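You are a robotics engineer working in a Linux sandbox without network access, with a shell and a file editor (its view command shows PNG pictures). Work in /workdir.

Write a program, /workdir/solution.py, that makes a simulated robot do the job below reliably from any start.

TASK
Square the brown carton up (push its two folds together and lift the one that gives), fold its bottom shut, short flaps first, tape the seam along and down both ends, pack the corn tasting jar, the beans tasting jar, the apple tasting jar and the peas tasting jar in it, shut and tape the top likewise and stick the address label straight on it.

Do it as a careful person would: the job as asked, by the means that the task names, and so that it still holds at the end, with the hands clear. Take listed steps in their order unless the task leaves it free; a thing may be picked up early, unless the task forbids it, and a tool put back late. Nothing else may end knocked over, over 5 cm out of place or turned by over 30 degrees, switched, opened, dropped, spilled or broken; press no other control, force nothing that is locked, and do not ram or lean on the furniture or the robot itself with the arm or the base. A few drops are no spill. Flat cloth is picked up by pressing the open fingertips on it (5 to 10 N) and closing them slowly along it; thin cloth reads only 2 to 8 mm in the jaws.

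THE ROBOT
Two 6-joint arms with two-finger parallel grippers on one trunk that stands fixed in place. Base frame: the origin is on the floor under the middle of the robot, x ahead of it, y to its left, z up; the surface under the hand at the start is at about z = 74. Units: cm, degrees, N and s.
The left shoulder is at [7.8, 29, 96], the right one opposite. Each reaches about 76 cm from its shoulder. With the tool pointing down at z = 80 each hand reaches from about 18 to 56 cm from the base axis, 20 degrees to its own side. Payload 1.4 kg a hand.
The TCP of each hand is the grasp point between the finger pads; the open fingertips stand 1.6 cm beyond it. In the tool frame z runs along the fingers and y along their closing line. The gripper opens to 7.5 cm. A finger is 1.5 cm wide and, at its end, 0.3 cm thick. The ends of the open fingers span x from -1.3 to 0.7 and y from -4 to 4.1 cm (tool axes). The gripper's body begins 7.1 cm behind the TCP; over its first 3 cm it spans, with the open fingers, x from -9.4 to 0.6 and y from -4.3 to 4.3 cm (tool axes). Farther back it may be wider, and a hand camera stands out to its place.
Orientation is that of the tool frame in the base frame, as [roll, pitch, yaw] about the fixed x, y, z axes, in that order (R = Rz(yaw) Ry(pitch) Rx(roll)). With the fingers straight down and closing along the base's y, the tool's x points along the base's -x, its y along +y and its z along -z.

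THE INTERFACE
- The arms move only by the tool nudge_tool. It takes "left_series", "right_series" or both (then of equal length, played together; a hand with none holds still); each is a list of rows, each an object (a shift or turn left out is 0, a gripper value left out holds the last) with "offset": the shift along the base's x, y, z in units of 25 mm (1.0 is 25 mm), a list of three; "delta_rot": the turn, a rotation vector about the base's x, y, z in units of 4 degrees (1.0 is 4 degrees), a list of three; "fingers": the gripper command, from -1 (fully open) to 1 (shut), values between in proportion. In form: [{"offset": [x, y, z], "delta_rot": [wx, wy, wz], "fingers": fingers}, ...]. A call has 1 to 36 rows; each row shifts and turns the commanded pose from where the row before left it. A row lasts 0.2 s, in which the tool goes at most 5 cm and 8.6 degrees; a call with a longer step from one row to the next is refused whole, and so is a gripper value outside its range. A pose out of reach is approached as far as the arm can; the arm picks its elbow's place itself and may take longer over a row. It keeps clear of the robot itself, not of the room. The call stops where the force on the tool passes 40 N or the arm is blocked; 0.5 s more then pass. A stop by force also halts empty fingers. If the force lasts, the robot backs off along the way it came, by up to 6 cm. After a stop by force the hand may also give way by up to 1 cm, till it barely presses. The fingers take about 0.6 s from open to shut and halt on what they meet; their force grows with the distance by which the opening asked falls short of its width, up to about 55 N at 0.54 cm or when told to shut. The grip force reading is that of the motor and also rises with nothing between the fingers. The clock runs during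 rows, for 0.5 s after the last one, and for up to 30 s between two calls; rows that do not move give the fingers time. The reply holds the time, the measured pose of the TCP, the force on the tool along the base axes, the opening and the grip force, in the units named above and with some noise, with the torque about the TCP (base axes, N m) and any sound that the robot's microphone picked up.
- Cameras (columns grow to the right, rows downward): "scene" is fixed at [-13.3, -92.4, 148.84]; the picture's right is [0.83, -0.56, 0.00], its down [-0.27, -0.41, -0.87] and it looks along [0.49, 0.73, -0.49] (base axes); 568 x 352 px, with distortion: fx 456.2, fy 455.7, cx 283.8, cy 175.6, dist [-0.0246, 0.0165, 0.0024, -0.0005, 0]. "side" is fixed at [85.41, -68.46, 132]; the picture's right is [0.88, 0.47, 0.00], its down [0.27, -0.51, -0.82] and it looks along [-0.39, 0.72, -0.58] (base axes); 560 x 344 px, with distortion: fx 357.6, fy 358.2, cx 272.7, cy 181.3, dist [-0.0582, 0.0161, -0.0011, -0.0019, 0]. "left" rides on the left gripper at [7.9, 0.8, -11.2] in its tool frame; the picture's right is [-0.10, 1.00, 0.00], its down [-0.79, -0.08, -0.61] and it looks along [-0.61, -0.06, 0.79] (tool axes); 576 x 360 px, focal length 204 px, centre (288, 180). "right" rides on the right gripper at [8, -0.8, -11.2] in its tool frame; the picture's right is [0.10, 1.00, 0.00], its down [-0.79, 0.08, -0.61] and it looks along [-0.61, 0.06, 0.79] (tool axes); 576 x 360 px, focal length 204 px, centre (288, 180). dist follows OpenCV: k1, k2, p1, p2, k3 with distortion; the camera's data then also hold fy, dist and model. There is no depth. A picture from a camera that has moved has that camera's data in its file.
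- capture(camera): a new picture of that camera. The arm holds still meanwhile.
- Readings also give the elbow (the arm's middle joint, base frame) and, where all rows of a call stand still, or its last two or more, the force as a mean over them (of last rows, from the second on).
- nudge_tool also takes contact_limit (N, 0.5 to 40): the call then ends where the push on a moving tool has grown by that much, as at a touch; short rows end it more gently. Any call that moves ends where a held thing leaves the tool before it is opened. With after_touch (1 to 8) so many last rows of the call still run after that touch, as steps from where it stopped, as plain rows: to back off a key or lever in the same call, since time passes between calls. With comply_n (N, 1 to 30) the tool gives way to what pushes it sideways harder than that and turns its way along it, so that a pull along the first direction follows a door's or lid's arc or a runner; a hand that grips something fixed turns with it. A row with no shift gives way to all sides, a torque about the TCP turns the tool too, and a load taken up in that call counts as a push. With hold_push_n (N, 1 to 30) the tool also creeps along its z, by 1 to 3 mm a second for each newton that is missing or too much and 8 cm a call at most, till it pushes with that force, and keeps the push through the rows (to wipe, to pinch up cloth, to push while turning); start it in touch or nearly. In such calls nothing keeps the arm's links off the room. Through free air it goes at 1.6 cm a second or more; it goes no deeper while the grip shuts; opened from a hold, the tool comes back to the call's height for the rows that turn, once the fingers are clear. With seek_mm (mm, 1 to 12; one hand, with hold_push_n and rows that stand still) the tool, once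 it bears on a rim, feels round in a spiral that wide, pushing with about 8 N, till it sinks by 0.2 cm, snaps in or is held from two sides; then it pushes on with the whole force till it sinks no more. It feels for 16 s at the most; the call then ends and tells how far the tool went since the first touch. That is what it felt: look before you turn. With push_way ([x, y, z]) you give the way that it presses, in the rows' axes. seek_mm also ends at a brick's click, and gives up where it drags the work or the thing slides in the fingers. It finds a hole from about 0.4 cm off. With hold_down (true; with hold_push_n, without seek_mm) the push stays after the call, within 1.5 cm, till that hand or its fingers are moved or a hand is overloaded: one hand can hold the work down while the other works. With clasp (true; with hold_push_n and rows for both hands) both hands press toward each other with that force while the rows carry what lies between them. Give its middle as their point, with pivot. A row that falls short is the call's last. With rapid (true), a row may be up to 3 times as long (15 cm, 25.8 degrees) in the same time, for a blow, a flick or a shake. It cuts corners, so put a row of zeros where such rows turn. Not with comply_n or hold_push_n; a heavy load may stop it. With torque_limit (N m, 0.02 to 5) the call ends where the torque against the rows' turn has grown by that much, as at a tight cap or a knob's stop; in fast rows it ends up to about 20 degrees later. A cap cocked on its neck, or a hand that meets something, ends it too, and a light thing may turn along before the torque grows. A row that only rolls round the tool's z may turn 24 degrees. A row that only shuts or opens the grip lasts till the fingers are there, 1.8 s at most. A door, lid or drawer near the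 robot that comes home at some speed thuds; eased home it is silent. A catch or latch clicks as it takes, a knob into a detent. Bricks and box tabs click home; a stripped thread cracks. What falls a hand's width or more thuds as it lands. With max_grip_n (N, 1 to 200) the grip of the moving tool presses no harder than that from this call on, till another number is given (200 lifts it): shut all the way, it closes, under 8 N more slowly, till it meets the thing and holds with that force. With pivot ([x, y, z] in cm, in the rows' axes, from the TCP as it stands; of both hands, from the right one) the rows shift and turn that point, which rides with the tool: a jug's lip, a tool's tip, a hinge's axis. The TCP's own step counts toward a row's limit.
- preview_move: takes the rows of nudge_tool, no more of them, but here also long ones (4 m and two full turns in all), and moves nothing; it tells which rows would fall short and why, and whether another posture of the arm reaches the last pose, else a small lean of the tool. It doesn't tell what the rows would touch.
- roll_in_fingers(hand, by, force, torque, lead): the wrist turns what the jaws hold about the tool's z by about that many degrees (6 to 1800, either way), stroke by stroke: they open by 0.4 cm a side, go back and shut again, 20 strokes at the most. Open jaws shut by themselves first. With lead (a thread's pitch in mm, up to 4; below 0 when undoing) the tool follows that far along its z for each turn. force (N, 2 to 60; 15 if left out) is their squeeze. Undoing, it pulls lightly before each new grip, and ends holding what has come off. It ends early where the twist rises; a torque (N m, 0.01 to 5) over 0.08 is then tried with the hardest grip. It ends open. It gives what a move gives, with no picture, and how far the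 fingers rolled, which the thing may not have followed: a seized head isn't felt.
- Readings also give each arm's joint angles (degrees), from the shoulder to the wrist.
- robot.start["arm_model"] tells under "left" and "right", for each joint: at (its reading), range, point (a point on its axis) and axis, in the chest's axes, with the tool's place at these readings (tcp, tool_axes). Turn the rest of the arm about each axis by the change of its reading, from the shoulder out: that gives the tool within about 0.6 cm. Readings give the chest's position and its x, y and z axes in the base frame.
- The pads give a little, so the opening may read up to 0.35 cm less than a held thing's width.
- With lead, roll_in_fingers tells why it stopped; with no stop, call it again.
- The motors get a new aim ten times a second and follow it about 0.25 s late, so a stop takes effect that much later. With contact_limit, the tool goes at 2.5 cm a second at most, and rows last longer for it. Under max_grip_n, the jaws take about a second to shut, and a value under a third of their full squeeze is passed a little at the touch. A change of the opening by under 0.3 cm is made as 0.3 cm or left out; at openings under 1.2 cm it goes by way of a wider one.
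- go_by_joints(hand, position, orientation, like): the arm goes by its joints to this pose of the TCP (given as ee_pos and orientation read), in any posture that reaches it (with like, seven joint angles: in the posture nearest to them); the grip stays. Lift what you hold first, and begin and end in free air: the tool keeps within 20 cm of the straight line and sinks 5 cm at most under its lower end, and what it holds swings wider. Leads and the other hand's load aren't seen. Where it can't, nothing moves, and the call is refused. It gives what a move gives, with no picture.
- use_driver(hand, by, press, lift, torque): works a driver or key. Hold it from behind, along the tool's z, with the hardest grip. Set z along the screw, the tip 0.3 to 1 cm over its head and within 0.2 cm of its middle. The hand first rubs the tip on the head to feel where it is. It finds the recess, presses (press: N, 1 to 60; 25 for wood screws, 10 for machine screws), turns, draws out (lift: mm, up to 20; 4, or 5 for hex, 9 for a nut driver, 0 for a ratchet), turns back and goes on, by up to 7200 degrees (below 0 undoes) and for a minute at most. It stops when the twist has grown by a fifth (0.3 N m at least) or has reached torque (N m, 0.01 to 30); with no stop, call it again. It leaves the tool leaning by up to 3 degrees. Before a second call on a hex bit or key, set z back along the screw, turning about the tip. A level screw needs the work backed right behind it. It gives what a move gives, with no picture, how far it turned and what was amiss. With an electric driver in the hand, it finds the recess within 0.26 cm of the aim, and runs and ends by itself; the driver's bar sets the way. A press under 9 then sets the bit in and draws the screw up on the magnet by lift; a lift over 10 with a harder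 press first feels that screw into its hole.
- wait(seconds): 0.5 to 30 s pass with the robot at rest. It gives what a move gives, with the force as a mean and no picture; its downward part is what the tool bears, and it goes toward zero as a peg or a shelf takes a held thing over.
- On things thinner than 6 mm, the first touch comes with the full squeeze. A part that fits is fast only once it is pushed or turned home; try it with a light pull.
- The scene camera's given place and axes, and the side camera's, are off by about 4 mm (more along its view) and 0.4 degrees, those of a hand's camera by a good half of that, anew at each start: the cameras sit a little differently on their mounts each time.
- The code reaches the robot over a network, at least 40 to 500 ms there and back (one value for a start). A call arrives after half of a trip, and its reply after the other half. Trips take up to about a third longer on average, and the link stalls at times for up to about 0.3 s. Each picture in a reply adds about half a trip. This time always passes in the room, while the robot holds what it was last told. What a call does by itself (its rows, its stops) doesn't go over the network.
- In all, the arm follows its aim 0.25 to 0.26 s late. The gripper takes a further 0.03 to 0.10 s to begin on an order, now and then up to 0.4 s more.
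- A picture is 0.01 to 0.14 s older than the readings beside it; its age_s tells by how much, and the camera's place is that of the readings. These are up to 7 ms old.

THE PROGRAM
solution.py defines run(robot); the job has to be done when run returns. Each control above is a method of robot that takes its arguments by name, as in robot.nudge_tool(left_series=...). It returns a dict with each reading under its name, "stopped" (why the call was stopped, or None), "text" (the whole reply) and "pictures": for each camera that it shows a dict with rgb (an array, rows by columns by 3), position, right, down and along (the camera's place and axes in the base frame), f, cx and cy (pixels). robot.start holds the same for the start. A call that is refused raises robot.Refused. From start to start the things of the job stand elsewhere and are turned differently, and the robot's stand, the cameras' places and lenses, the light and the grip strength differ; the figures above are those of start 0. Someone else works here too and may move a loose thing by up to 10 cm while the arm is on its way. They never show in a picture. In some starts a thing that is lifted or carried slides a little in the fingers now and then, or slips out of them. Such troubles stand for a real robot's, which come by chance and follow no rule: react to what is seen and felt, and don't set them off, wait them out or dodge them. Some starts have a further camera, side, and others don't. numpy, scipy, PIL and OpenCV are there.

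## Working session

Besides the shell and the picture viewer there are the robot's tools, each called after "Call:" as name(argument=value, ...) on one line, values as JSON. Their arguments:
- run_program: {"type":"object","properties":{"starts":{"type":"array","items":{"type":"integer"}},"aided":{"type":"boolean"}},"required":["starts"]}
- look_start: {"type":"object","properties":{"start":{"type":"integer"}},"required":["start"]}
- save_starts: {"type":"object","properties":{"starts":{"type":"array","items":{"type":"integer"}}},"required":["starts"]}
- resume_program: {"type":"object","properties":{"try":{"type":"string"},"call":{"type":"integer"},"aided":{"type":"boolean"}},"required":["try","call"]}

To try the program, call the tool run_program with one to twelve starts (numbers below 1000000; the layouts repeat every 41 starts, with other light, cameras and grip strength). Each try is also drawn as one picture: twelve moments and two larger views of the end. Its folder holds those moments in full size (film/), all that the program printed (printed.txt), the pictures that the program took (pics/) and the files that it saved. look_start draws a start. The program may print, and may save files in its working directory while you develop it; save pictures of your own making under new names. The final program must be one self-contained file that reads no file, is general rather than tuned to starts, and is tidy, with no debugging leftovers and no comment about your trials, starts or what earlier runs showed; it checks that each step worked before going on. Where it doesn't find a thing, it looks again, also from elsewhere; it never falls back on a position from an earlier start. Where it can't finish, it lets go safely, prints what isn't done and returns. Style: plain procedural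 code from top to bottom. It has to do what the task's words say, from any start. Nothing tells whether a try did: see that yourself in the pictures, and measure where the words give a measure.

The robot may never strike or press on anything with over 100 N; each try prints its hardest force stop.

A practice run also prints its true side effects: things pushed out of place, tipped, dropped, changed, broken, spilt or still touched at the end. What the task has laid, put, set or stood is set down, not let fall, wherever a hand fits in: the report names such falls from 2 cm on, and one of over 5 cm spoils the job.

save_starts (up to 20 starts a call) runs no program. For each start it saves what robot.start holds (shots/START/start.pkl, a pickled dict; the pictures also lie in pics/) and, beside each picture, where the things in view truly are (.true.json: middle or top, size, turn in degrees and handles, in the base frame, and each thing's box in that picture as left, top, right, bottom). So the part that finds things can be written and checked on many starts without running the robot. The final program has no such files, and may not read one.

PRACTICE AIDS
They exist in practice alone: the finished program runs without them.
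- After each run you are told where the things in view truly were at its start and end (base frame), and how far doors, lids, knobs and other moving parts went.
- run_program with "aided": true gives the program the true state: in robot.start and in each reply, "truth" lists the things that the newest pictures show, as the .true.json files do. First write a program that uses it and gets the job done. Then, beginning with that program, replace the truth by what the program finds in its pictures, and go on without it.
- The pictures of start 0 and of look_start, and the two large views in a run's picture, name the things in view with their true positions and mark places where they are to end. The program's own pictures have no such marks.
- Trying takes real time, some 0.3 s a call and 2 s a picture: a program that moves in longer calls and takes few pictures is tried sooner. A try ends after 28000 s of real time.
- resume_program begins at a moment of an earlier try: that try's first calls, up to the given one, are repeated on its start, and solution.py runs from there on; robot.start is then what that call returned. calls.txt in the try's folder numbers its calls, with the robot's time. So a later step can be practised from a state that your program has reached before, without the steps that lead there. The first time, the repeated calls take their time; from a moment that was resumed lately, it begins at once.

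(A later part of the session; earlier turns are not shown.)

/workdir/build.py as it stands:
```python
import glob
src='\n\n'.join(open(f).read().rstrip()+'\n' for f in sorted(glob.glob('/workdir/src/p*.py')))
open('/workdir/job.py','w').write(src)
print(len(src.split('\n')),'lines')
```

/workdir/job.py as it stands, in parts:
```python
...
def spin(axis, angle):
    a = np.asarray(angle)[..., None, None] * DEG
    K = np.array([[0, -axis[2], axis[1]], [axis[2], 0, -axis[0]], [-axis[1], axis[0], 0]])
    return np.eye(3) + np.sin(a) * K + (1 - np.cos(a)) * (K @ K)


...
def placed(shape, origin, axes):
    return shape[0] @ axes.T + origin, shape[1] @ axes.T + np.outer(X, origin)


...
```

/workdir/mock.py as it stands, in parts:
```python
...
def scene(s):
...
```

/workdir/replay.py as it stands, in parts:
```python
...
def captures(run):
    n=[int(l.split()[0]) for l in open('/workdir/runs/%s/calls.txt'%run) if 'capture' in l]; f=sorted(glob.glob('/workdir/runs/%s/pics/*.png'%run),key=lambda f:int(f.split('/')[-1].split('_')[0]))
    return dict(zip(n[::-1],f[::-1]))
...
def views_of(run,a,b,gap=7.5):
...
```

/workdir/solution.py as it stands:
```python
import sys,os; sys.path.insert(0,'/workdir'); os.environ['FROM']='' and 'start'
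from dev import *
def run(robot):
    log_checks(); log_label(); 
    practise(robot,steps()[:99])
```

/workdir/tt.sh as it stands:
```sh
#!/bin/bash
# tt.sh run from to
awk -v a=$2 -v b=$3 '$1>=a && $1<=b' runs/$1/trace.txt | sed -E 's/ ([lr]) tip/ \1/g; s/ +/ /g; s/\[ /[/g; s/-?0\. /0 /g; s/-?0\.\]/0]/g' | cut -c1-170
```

```bash
cd /workdir && ./tt.sh 140_start178 47 156 | grep -v travel | cut -c1-150 | head -50; cat > tmp/l1.py <<'E'
from replay import *
import re
for run in sorted(glob.glob('runs/135*')+glob.glob('runs/140*')):
    L=[l for l in open(run+'/log.txt') if l.startswith('label')]
    if len(L)<2: continue
    x=[float(a) for a in re.findall(r'-?\d+\.?\d*',L[-2])]; n=int(x[0]); run=run[5:]; scene(0); C=captures(run); ns=[k for k in sorted(C) if k<=n][-4:]
    V=[v for v in views_of(run,ns[0],n) if v['camera']!='left']; m=np.array(x[1:4]); yaw=x[4]; o=[]
    slope=-np.arcsin(AIM['left'].R[2,2])/DEG+DROOP
    for sp in (0,6):
        for rep in range(2):
            r,s=fit(V,lambda x:placed(LABEL,x[:3],spin(Z,x[3])@spin(Y,x[4])@spin(X,x[5])),np.r_[m,yaw,slope,0],[.5,.5,.3+sp/30,4,3+sp/3,sp]); o+=['%.1f %d %d %.2f |'%(r[3]-x[12],r[4]-slope,r[5],s)]
    print(run,len(V),*o)
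E
./py tmp/l1.py
```

```text
53 settle flat carton 3 [41.4 -22.2 -86.7] 0.40
55 slide_flat l[37.5 -8.7 75.9] d[-0.1 -0.3 0.3] F[0 0 1] T[0 0 0] w0.0 r[38.8 -31.5 75.6] d[0.1 -0.1 0 ] F[0 0 1] T[0 0 0] w0.0
56 slide_flat l[36.4 -9.8 75.5] d[0.2 0 -0.1] F[1 0 0] T[0 -0.1 0 ] w0.0 r[34.4 -32.6 75.5] d[0.1 0.1 -0.1] F[2 0 -1] T[0 0 0] w0.0
57 slide_flat l[36.4 -9.9 81.1] d[0.1 -0.1 0.2] F[2 -3 -1] T[0 0 0] w0.0 r[34.1 -32.5 80.8] d[-0.1 0.2 -0.1] F[2 0 -1] T[0 0 0] w0.0
60 settle flat carton 3 [39.6 -23.4 -92. ] 0.39
67 settle flat carton 3 [39.6 -23.4 -92. ] 0.37
69 slide_flat l[37.1 -9.4 75.8] d[0.1 -0.1 0.2] F[-1 2 2] T[0 0 0] w0.0 r[36.2 -32.3 75.7] d[-0.1 0 0.1] F[0 0 1] T[0 0 0] w0.0
70 slide_flat l[36.4 -9.6 75.7] d[0.1 0.2 0.1] F[1 -3 0] T[0 0 0] w0.0 r[34.1 -32.6 75.6] d[-0.1 0.1 0 ] F[0 0 0] T[0 0 0] w0.0
71 slide_flat l[36.4 -9.7 80.9] d[0.1 0 0 ] F[0 0 -2] T[0 0 0] w0.0 r[34.3 -32.7 80.9] d[0.1 -0.1 0 ] F[1 0 -2] T[0 0 0] w0.0
74 settle flat carton 3 [39.4 -23.6 -92.3] 0.39
81 settle flat carton 3 [39.3 -23.4 -92.3] 0.37
83 slide_flat l[37. -9.5 75.7] d[0.1 -0.1 0.2] F[0 1 1] T[0 0 0] w0.0 r[36. -32.2 75.6] d[0 0.2 0 ] F[-1 0 1] T[0 0 0] w0.0
84 slide_flat l[36.4 -9.6 75.5] d[0.2 0.2 -0.1] F[1 -1 -1] T[0.1 0 0 ] w0.0 r[34.5 -32.5 75.5] d[0.3 0.2 -0.1] F[1 0 0] T[0 0 0] w0.0
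85 slide_flat l[36.2 -9.6 80.7] d[0 0.2 -0.2] F[-2 2 0] T[0 0 0] w0.0 r[34.2 -32.5 80.7] d[-0.1 0.2 -0.2] F[0 0 0] T[0 0 0] w0.0
88 settle flat carton 3 [39.2 -23.5 -92.3] 0.39
95 settle flat carton 3 [39.1 -23.6 -92.9] 0.37
97 slide_flat l[37.1 -9.6 75.8] d[0.3 -0.1 0.2] F[0 0 1] T[0 0 0] w0.0 r[35.7 -32.2 75.7] d[-0.1 0.2 0.1] F[-1 1 1] T[0 0 0] w0.0
98 slide_flat l[36.4 -9.7 75.7] d[0.2 0.1 0.1] F[-1 0 0] T[0 0 0] w0.0 r[34.3 -32.4 75.6] d[0.1 0.3 0 ] F[1 0 -2] T[0 0 0] w0.0
99 slide_flat l[36.2 -10 80.9] d[0 -0.2 0 ] F[0 0 0] T[0 0 0] w0.0 r[34.3 -32.4 80.9] d[0.1 0.3 0 ] F[-1 0 -1] T[0 0 0] w0.0
102 settle flat carton 3 [39.1 -23.5 -92.2] 0.39
111 settle flat carton 3 [39.1 -23.4 -92.9] 0.36
111 settle flat carton 3 [38.9 -23.5 -91.9] 0.36
111 settle flat carton 3 [39.2 -20.6 -92.8] 0.24
111 settle flat carton 3 [38.9 -27.8 -93. ] 0.23
113 slide_flat l[36.6 -9.2 76.2] d[0 0.3 0.6] F[0 0 2] T[0.1 0 0 ] w0.0 r[36. -32.1 75.2] d[0.3 0.3 -0.4] F[-2 0 1] T[0 0 0] w0.0
114 slide_flat l[36.5 -9.5 75.9] d[0.3 0.3 0.3] F[-1 2 0] T[0 0 0] w0.0 r[34.4 -32.4 75.4] d[0.1 0.3 -0.2] F[0 0 -1] T[0 0 0] w0.0
115 slide_flat l[36.3 -9.7 81.1] d[0.1 0.1 0.2] F[-1 2 1] T[0 0 0] w0.0 r[34.2 -32.3 80.8] d[0 0.4 -0.1] F[2 0 -1] T[0 0 0] w0.0
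118 settle flat carton 3 [39. -23.6 -92.6] 0.37
125 settle flat carton 3 [38.9 -23.6 -92.4] 0.37
127 slide_flat l[36.6 -9.2 76.2] d[-0.1 0.2 0.6] F[0 0 1] T[0 0 0] w0.0 r[35.5 -32.5 75.7] d[-0.1 -0.1 0.1] F[-1 0 1] T[0 0 0] w0.0
128 slide_flat l[36.2 -9.4 75.6] d[0 0.4 0 ] F[0 0 -1] T[0 0 0] w0.0 r[34.4 -32.4 75.6] d[0.2 0.3 0 ] F[-1 0 0] T[0 0 0] w0.0
129 slide_flat l[36.3 -9.6 80.9] d[0 0.2 0 ] F[0 1 -1] T[0 0 0] w0.0 r[34.3 -32.4 81. ] d[0 0.3 0.1] F[0 0 0] T[0 0 0] w0.0
132 settle flat carton 3 [38.9 -23.6 -92.7] 0.38
139 settle flat carton 3 [38.9 -23.5 -92.4] 0.37
141 slide_flat l[36.6 -9.2 76.2] d[0 0.3 0.6] F[0 0 1] T[0 0 0] w0.0 r[35.6 -32.2 75.8] d[0.1 0.2 0.2] F[-2 0 2] T[0 0 0] w0.0
142 slide_flat l[36.4 -9.3 75.8] d[0.1 0.5 0.2] F[-1 1 -1] T[0 -0.1 0 ] w0.0 r[34.3 -32.3 75.5] d[0.1 0.4 -0.1] F[1 0 -1] T[0 -0.1 0 ] w0.0
143 slide_flat l[36.4 -9.3 80.9] d[0.1 0.5 0 ] F[0 0 -2] T[0 0 0] w0.0 r[34. -32.3 80.7] d[-0.2 0.4 -0.2] F[1 1 -1] T[0 0 0] w0.0
146 settle flat carton 3 [38.8 -23.6 -92.9] 0.40
151 settle flat carton 3 [38.8 -23.7 -93. ] 0.32
151 settle flat carton 3 [38.8 -23.8 -93.5] 0.31
151 settle flat carton 3 [39. -18.8 88.1] 0.23
151 settle flat carton 3 [45.7 -24.5 -93.6] 0.26
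155 settle flat carton 3 [38.8 -23.5 -92.9] 0.44
135_start101 4 -2.1 0 0 0.48 | -2.1 0 0 0.48 | -0.9 0 0 0.50 | -0.9 0 0 0.50 |
135_start116 4 -0.4 0 0 0.55 | -0.4 0 0 0.55 | 0.7 0 1 0.56 | 0.7 0 1 0.56 |
135_start119 4 -0.1 0 0 0.49 | -0.1 0 0 0.49 | 0.6 0 2 0.51 | 0.6 0 2 0.51 |
135_start127 4 -3.8 1 0 0.38 | -2.6 3 0 0.34 | 1.8 7 3 0.44 | 1.8 7 3 0.44 |
135_start130 4 -0.2 1 0 0.40 | -2.6 0 0 0.39 | 0.4 0 4 0.43 | 0.3 0 4 0.43 |
135_start134 4 -0.4 0 0 0.50 | -0.4 0 0 0.50 | 0.8 1 2 0.49 | 0.8 1 2 0.49 |
135_start161 4 0.2 1 0 0.48 | 0.2 1 0 0.48 | 0.6 2 2 0.50 | 0.6 2 2 0.50 |
140_start118 4 -4.8 0 0 0.48 | -4.8 0 0 0.48 | -3.7 0 0 0.48 | -3.6 1 0 0.48 |
140_start129 4 -1.1 0 0 0.59 | -1.2 0 0 0.59 | 0.4 0 2 0.62 | -0.4 0 1 0.60 |
140_start165 4 -0.3 1 0 0.53 | -0.3 1 0 0.53 | 0.4 2 2 0.56 | 1.0 3 1 0.52 |
140_start172 4 -1.2 0 0 0.52 | -1.2 0 0 0.52 | 1.1 2 2 0.53 | 1.2 2 2 0.53 |
140_start173 4 -0.8 3 0 0.44 | -0.8 3 0 0.44 | 0.6 5 2 0.46 | 0.6 5 2 0.46 |
140_start176 4 -2.1 0 0 0.43 | -2.0 0 0 0.43 | -1.4 2 1 0.45 | -1.4 2 1 0.45 |
140_start177 4 1.2 0 0 0.59 | 1.2 0 0 0.59 | 1.4 4 2 0.53 | 1.7 4 2 0.53 |
140_start178 4 -0.8 0 0 0.49 | -0.8 0 0 0.49 | 0.0 0 3 0.48 | -0.0 0 3 0.48 |
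```

```bash
cd /workdir; wc -l src/*.py; cat mk.sh; cat src/p5*.py
```

```text
   479 src/p1_arm.py
    84 src/p2_see.py
   171 src/p3_fit.py
   391 src/p4_find.py
   345 src/p5_square.py
   206 src/p6_fold.py
    90 src/p7_carry.py
   288 src/p8_tape.py
   137 src/p9_pack.py
   111 src/pa_label.py
    38 src/pb_run.py
  2340 total
#!/bin/bash
# mk.sh START NSTEPS [extra code]
cd /workdir; python3 build.py
cat > solution.py <<F
import sys,os; sys.path.insert(0,'/workdir'); os.environ['FROM']='$1' and 'start$1'
from dev import *
def run(robot):
    log_checks(); log_label(); $3
    practise(robot,steps()[:$2])
F
# ---------------------------------------------------------------- squaring the carton and standing it up

def outline(place, half_x, half_y):
    """Points round a rectangle on the table."""
    corners = np.array([(1, 1, 0), (-1, 1, 0), (-1, -1, 0), (1, -1, 0), (1, 1, 0)]) * [half_x, half_y, 0]
    return level(place, TABLE + 0.5) + pieces(corners, 10)[:, 0] @ spin(Z, place[2]).T


def others():
    return solids('table', 'flat carton', 'carton')


PUSHER = {'left': (0.2, -0.3, 1.6), 'right': (0.2, -2, 1.6)}      # the fingertips that push on the folds


def squaring_way(hand, place, angle, force, tilt, lean, height=0.3):
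    """The hand at its fold of the flat carton, pushing so hard, while the short walls stand at this angle.

    Once the walls are nearly upright, the right hand's other finger presses on the top, and that holds the carton.
    """
    ex, s = heading(place[2]), SIDE[hand]
    diagonal = (19 + 13.5 * np.cos(angle * DEG)) * ex + 13.5 * np.sin(angle * DEG) * Z
    crease = level(place, TABLE + 0.35) - np.interp(angle, [58, 88], [16.25, 12.25]) * ex
    lean = np.interp(angle, [65, 94], [lean, {'left': 35, 'right': 10}[hand]])
    if hand == 'left':
        gap, crease = 0, crease + (height + np.interp(angle, [40, 50, 60], [-0.35, 0.4, 1.2])) * Z
        push, at = force * dot(unit(diagonal), ex) * ex - np.interp(angle, [40, 50], [4, 0]) * Z, crease
    else:
        gap, crease = 4, crease + diagonal + np.interp(angle, [30, 70, 94], [height - 0.82, 0, -0.3]) * Z
        on_top = np.interp(angle, [84, 94], [0, 1])
        press = np.interp(angle, [98, 108, 120, 135], [15, 10, 6, 5]) * Z + np.interp(angle, [96, 110], [5, 2]) * ex
        push, at = (on_top - 1) * force * unit(diagonal) - on_top * press, crease - 4 * on_top * ex
    R = spin(ex, tilt) @ tool(place[2] + 90 + 90 * s, lean, -90 * s)
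    return way(crease + 0.02 * level(push, 0) - R @ PUSHER[hand], R, gap, push, at)


def squaring_plan(place):
    """How each hand is to be held for squaring the carton at this place, and the room that this leaves."""
    grips, least = {}, 9
    for hand, angles, leans in (('left', [9, 65, 95], (33, 27)), ('right', [9, 50, 70, 95, 136], (25,))):
        def plan(*grip):
            at = squaring_way(hand, place, 2, 0, *grip)
            return ([shifted(at, (0.6 + up / 5) * SIDE[hand] * heading(place[2]) + up * Z) for up in (8, 5, 0)]
                    + [squaring_way(hand, place, angle, 22 if angle < 20 else 6, *grip) for angle in angles])

        grips[hand], spare = choose(hand, plan, product((-10, 0, 12, 24), leans), others(),
                                    lambda tilt, lean: abs(tilt) / 40 - lean / 40)
        least = min(least, spare)
    return grips, min(least, standing_plan(np.r_[place - 4.5 * heading(place[2]), 90], 'lying')[1])


SAG = 10        # by so much the carton hangs back from the flap that it is lifted by


def standing_ways(state, stance, tilt, facing, half_turn, pitch, nearer):
    """The right hand's way to the uppermost flap, on till the carton hangs from it, down at the work place, and off."""
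    if stance == 'lying':
        turn, hinge, deep, after = 0, 6.93 * heading(state[3]) + HINGE[1] * Z, 16, 'on legs'
    else:
        turn, hinge, deep, after = -90, 9.68 * Y + HINGE[0] * Z, 8.9, 'upright'
    origin, axes = carton_frame(state, stance)
    axes, place = axes @ spin(Z, turn), standing_place(after)

    def grip(origin, axes, bend=0, gap=0):
        return way(origin + axes @ (hinge + 3 * Z), axes @ spin(X, -bend) @ spin(Y, facing * tilt) * [facing, -facing, -1], gap)

    at = grip(origin, axes, pitch, WIDE)
    ways = [shifted(at, -7.5 * at.R[:, 2]), shifted(at, 0.6 * Z), shifted(at, 2.8 * Z - 1.5 * axes[:, 2], 1.2 + pitch / 35)]
    for raised in np.linspace(pitch - SAG, 70, 4):
        height = TABLE + 3 + (deep - hinge[2]) * np.sin(raised * DEG) + hinge[1] * np.cos(raised * DEG)
        ways.append(grip(level(origin + (place - origin) * nearer * raised / 70, height), axes @ spin(X, -raised), SAG))
    down = grip(level(place, STANCES[after][1]), spin(Z, place[2] + turn + half_turn))
    return ways + [shifted(down, 5.5 * Z), down, shifted(down, 6 * Z - 3 * heading(place[2]), 4)]


def standing_plan(state, stance):
    options = product((-10, 0, 12, 24), (1, -1), (0, 180), (20, 35), (0.4, 1))
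    grip, spare = choose('right', lambda *grip: standing_ways(state, stance, *grip), options, others(),
                         lambda tilt, facing, half_turn, pitch, nearer: (abs(tilt) + pitch) / 60)
    return standing_ways(state, stance, *grip), spare


def squaring_place(gain):
    """The nearest place with room to square the carton; it is worth moving only for this gain in room."""
    now = PLACE['flat carton']
    places = np.array([now] + list(product(range(30, 48, 2), range(-32, -3, 2), range(-125, -44, 10))))
    best = -99, now
    for place in places[np.argsort(norm((places - now) * [1, 1, 0.25]))]:
        swept = distance(np.array([outline(p, 17.2, 11.4) for p in np.linspace(now, place, 9)]), others()).min(1)
        spare = min(swept.min() + max(0, 1 - swept[0]), on_table(outline(place, 16.5, 4.5)).min() + 2)
        if spare > best[0]:
            spare = min(spare + 0.3, squaring_plan(place)[1]) + gain * (place == now).all()
            best = max(best, (spare, place), key=lambda result: result[0])
        if best[0] > 1.2:
            break
    return best[1]


def sliding_ways(goal):
    """For each hand, its way to draw the flat carton to the goal with the fingertips pressed on it."""
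    now, ways = PLACE['flat carton'], {}
    for hand, spots in (('left', (-14, -9)), ('right', (4, 9, 13))):
        def plan(along, across, twist, lean, roll):
            tips = [level(place, TABLE + 0.9) + spin(Z, place[2]) @ [along, across, 0] for place in np.linspace(now, goal, 5)]
            R = tool(bearing(tips[2] - SHOULDER[hand]) + twist, lean, roll)
            drawn = [way(tip - 1.6 * R[:, 2], R, 0, -7 * Z + 2.3 * unit(tip - last)) for last, tip in zip(tips[:1] + tips, tips)]
            return [shifted(drawn[0], up * Z) for up in (6, 0.7)] + drawn + [shifted(drawn[-1], up * Z) for up in (0.7, 6)]

        options = product(spots, (-8, -3, 2), (-25, 0, 25), (0, 20, 40, 55), (-50, 0, 50))
        grip, _ = choose(hand, plan, options, others(), other=ways.get('left'),
                         cost=lambda along, across, twist, lean, roll: (abs(across) - abs(along)) / 30 + (lean + abs(roll)) / 200)
        ways[hand] = plan(*grip)
    return ways


def slide_flat(goal):
    ways = sliding_ways(goal)
    for hand in HANDS:
        park(hand)
    for hand in HANDS:
        travel(hand, ways[hand][0])
    if stays(lambda: look_again('flat carton', 'right')):
        travel('right', ways['right'][0])
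        for part, step in ((slice(1, 2), 2), (slice(2, -1), 0.8), (slice(-1, None), 2)):
            move({hand: ways[hand][part] for hand in HANDS}, step=step)
        note('flat carton', goal)
        look_again('flat carton', 'right')


def raise_walls(place, grips, height):
    """Pushes the folds together and lifts the right one; tells whether it gave, stuck or slipped off the finger.

    It only gives to a push along the line between its creases, so both fingertips first feel for the table.
    """
    def both(angles, forces):
        move({hand: [squaring_way(hand, place, *push, *grips[hand], wanted[hand]) for push in zip(angles, forces)]
              for hand in HANDS}, step=0.7, turn=2.5)
        return norm(fingertip('right') - fingertip('left'))

    def fingertip(hand):
        return here(hand).p + here(hand).R @ PUSHER[hand] - TABLE * Z

    ex = heading(place[2])
    beside = {hand: shifted(squaring_way(hand, place, 2, 0, *grips[hand], 0), off * ex)
              for hand, off in (('left', -0.6), ('right', 0.8))}
    move({hand: [shifted(w, 1.3 * Z)] for hand, w in beside.items()}, step=1.5)
    move({hand: [way(w.p, w.R, w.gap, -4 * Z)] for hand, w in beside.items()}, step=0.3)
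    move({hand: [way(*here(hand)[:2], w.gap, -3 * Z)] for hand, w in beside.items()}, step=0.3)
    wanted = {'left': fingertip('left')[2] - 0.25, 'right': fingertip('right')[2] + height}
    place = level(fingertip('left') + 16.25 * ex, place[2])
    go('right', shifted(beside['right'], wanted['right'] * Z), step=0.3)
    wanted['right'] += 0.7 * (wanted['right'] - fingertip('right')[2])
    go('right', *[shifted(beside['right'], wanted['right'] * Z - on * ex) for on in (0, 1.6)], step=0.4)
    span = both([2, 2], [8, 9])
    if abs(span - 32.5) > 1.6 or abs(both([9, 9], [22, 22]) - span) > 1.6:
        both([2], [1])
        return 'slipped'
    given = span - both([16, 28, 40], [22, 14, 8])
    if abs(given - 1.9) > 1.3:
        both([2], [1])
        return 'stuck'
    both(range(43, 96, 4), [6] * 14)
    note_carton(np.r_[place - 2.8 * ex, 91, np.zeros(4)], 'lying')
    PLACE['flat carton'] = place
    del SOLID['flat carton']
    return 'gave'


def overbend(place, grip):
    """Bends the corners well past square and holds them there, since they spring back."""
    ex = heading(place[2])
    go('left', shifted(here('left'), -1.2 * ex + 0.3 * Z), step=0.4)
    go('left', shifted(AIM['left'], -ex + 8 * Z), step=2)
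    park('left')
    bent = [squaring_way('right', place, angle, 0, *grip) for angle in range(97, 137, 3)]
    go('right', *bent, step=0.8, turn=2.5)
    pause(15)
    eased = [way(w.p, w.R, w.gap, -7 * Z) for w in bent[::-1]]
    go('right', *eased, shifted(bent[0], 2 * ex + 0.5 * Z), shifted(bent[0], 4 * ex + 5 * Z), step=0.8, turn=2.5)
    note_carton(np.r_[place - 4.5 * ex, 90, np.zeros(4)])


def square_up():
    PLACE['work'] = work_place('on legs')
    height, changes = 0.55, [0.2, 0.15, 0.2, 0.1, 0.25, 0.15, 0.2, 0.1]
    for gain in [0.5] + [1.2] * 15:
        goal = squaring_place(gain)
        if (goal != PLACE['flat carton']).any():
            slide_flat(goal)
            continue
        grips, _ = squaring_plan(goal)
        ready = {hand: shifted(squaring_way(hand, goal, 2, 0, *grips[hand]), 1.6 * SIDE[hand] * heading(goal[2]) + 5 * Z)
                 for hand in ('right', 'left')}
        for hand in ready:
            travel(hand, ready[hand])
        if stays(lambda: look_again('flat carton', 'right')):
            travel('right', ready['right'])
            try:
                outcome = raise_walls(PLACE['flat carton'], grips, height)
            except Blocked:
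                outcome = 'stuck'
            if outcome == 'gave':
                overbend(PLACE['flat carton'], grips['right'])
                see_carton('right', loose=2.5, folds=3)
                need(CARTON['state'][3] > 70, 'the carton does not stay square')
                return
            move({hand: [shifted(AIM[hand], 1.5 * Z), shifted(ready[hand], Z)] for hand in HANDS}, step=1.5)
            need(changes, 'the carton does not open')
            height = np.clip(height + changes.pop(0) * (1 if outcome == 'stuck' else -1), 0.1, 1)
    need(False, 'there is no room to square the carton')


def polar(place):
    """How far and which way the place lies from the right shoulder, and how it is turned against that way."""
    out = level(place - SHOULDER['right'], 0)
    return np.array([norm(out), bearing(out), place[2] - bearing(out)])


def clear_place(radius, first, turn, spots=()):
    """A place for the carton on an arc round the right shoulder, as near the first bearing as there is room.

    At the spots, which are given in the carton's axes, a tool or a finger needs room too.
    """
    def worth(place):
        rooms = [distance(level(place, 0) + spin(Z, place[2]) @ spot, others()) - 4 for spot in spots]
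        return min(0, distance(outline(place, 9.9, 8.1), others()).min() - 1.5, *rooms) + 0.06 * place[2]

    return max((level(SHOULDER['right'] + radius * heading(a), a + turn) for a in np.arange(first, 0, -0.5)), key=worth)


def work_place(stance):
    """Where the flaps are folded, as (x, y, yaw): within the right hand's reach, and as near the left as can be.

    On the upright carton the left hand works low, so it needs room from the robot's beam and beside the wall.
    """
    for azimuth in range(30, 0, -1):
        place = level(SHOULDER['right'] + 41 * heading(azimuth), -30)
        place[0] = max(place[0], 45 * (stance == 'upright'))
        beside = level(place, STANCES[stance][1]) + spin(Z, place[2]) @ [1.5, 10.5, 0]
        if distance(np.r_[outline(place, 9.9, 7.1), [beside]], others()).min() > 3:
            break
    return place + max(0, 1 - on_table(outline(place, 9.9, 7.1)).min()) * X


def standing_place(stance):
    return PLACE['work'] if stance == 'on legs' else clear_place(42, 19, -13.5)


def lift_carton(stance):
    """Takes the carton by its uppermost flap and sets it down at its place with that end up."""
    for _ in range(3):
        ways = approach('right', lambda: standing_plan(CARTON['state'], CARTON['stance'])[0], see_from_here)
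        go('right', ways[1], step=1.5)
        set_jaws('right', ways[2].gap)
        go('right', ways[2], step=1)
        if set_jaws('right', 0, 6, max_grip_n=25) > 0.12:
            break
        go('right', ways[1], ways[0])
    else:
        need(False, 'the carton\'s flap is not gripped')
    (above, down, clear), state = ways[-3:], np.r_[standing_place(stance), CARTON['state'][3], np.zeros(4)]
    origin, axes = carton_frame(state, stance)
    balls = level(origin, TABLE) + np.array(list(product(range(-8, 9, 4), np.linspace(-5.4, 5.4, 4), (1.5, 8)))) @ axes.T
    hold('right', down, 0.7, origin, balls - np.outer(norm((balls - down.p) * [1, 1, 0]), np.tan(SAG * DEG) * Z), 2.5)
    go('right', *ways[3:-3], step=1.2, turn=5)
    travel('right', above, without=['carton'], step=2, turn=5)
    for up in (2.7, 2, 1.3, 0.6):
        go('right', shifted(down, up * Z), step=0.6)
        if here('right').p[2] - AIM['right'].p[2] > 0.45:
            break
    del HELD['right']
    note_carton(state, stance)
    release_flap('right', clear)


def find_fallen_carton(stance):
    """It may have fallen back, or on into this stance."""
    goal, before = standing_place(stance), (CARTON['state'], CARTON['stance'])
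    fell = dropped(goal[2])
    set_jaws('right', 3, max_grip_n=200)
    go('right', shifted(AIM['right'], -6 * AIM['right'].R[:, 2]), step=1.5)
    SOLID['carton'] = [box(level(fell, TABLE), (15, 15, 22))]
    views, found = [glance('right', level(fell, 82), 36)] + fixed_views(), []
    for guess in (before, (np.r_[level(fell, goal[2] + wrap(fell[2] - goal[2], 180)), 90, np.zeros(4)], stance)):
        note_carton(*guess)
        found.append(fit_carton(views, guess[0], np.array([2, 2, 8, 4, 6, 6, 6, 6]), [0, -28, 28]) + guess[1:])
    note_carton(*max(found, key=lambda result: result[1])[::2])


def stand_up(stance):
    for _ in range(3):
        try:
            lift_carton(stance)
        except Slip:
            find_fallen_carton(stance)
        see_carton('right', loose=2, folds=8)
        if CARTON['stance'] == stance:
            return draw_carton(standing_place(stance))
    need(False, 'the carton keeps slipping')


def pinch_flap(hand, plan):
    """The hand takes a long flap by the plan's first two waypoints; returns the others."""
    for _ in range(3):
        before, at, *rest = approach(hand, plan, see_from_here)
        go(hand, at, step=1.2)
        if set_jaws(hand, 0, 6, max_grip_n=40) > 0.12:
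            return rest
        go(hand, at, before, step=1.2)
    need(False, 'a long flap is not gripped')


def release_flap(hand, clear):
    set_jaws(hand, clear.gap, max_grip_n=200)
    go(hand, clear, step=1.3)


def drawing_ways(flap, goal, folds):
    """The right hand's way down to a long flap, on with it through these folds to the goal (x, y, yaw), and off."""
    def plan(lean):
        ways = []
        for place, fold in zip([*np.linspace(now, goal, 5), goal, goal], [CARTON['state'][4 + flap], *folds]):
            (spot, out, _), turn = flap_spot(flap, fold, 3), spin(Z, place[2] - now[2])
            R = turn @ spin(heading(now[2]), fold if flap == LEFT else -fold) @ tool(now[2], lean)
            ways.append(way(level(place, 0) + turn @ (spot - 0.2 * out - level(now, 0)), R, 0))
        before, after = (shifted(w, -7 * (w.R @ spin(Y, lean))[:, 2], 4) for w in (ways[0], ways[-1]))
        return [before, shifted(ways[0], gap=4)] + ways + [after]

    now = CARTON['state'][:3]
    return plan(*choose('right', plan, product(range(0, 46, 5)), others(), lambda lean: lean / 30)[0])


def draw_carton(goal, slack=1):
    """Draws the open carton to the goal, unless it is there. A full one would bend the flap in, so that is bent out."""
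    empty = any(jar in PLACE for jar in JARS)
    for _ in range(4):
        if (np.abs(CARTON['state'][:3] - goal) < slack * np.array([2, 2, 5])).all():
            return
        folds = [CARTON['state'][4 + RIGHT]] * 4 if empty else [-8, -8, -8, -8, -16, -4]
        *drawn, clear = pinch_flap('right', lambda: drawing_ways(RIGHT, goal, folds))
        go('right', *drawn, step=0.7, turn=3)
        note_carton(np.r_[goal, folded(RIGHT, folds[-1])[3:]])
        release_flap('right', clear)
        see_carton('right', 1.2)
    need(False, 'the carton does not go where it is drawn')
```

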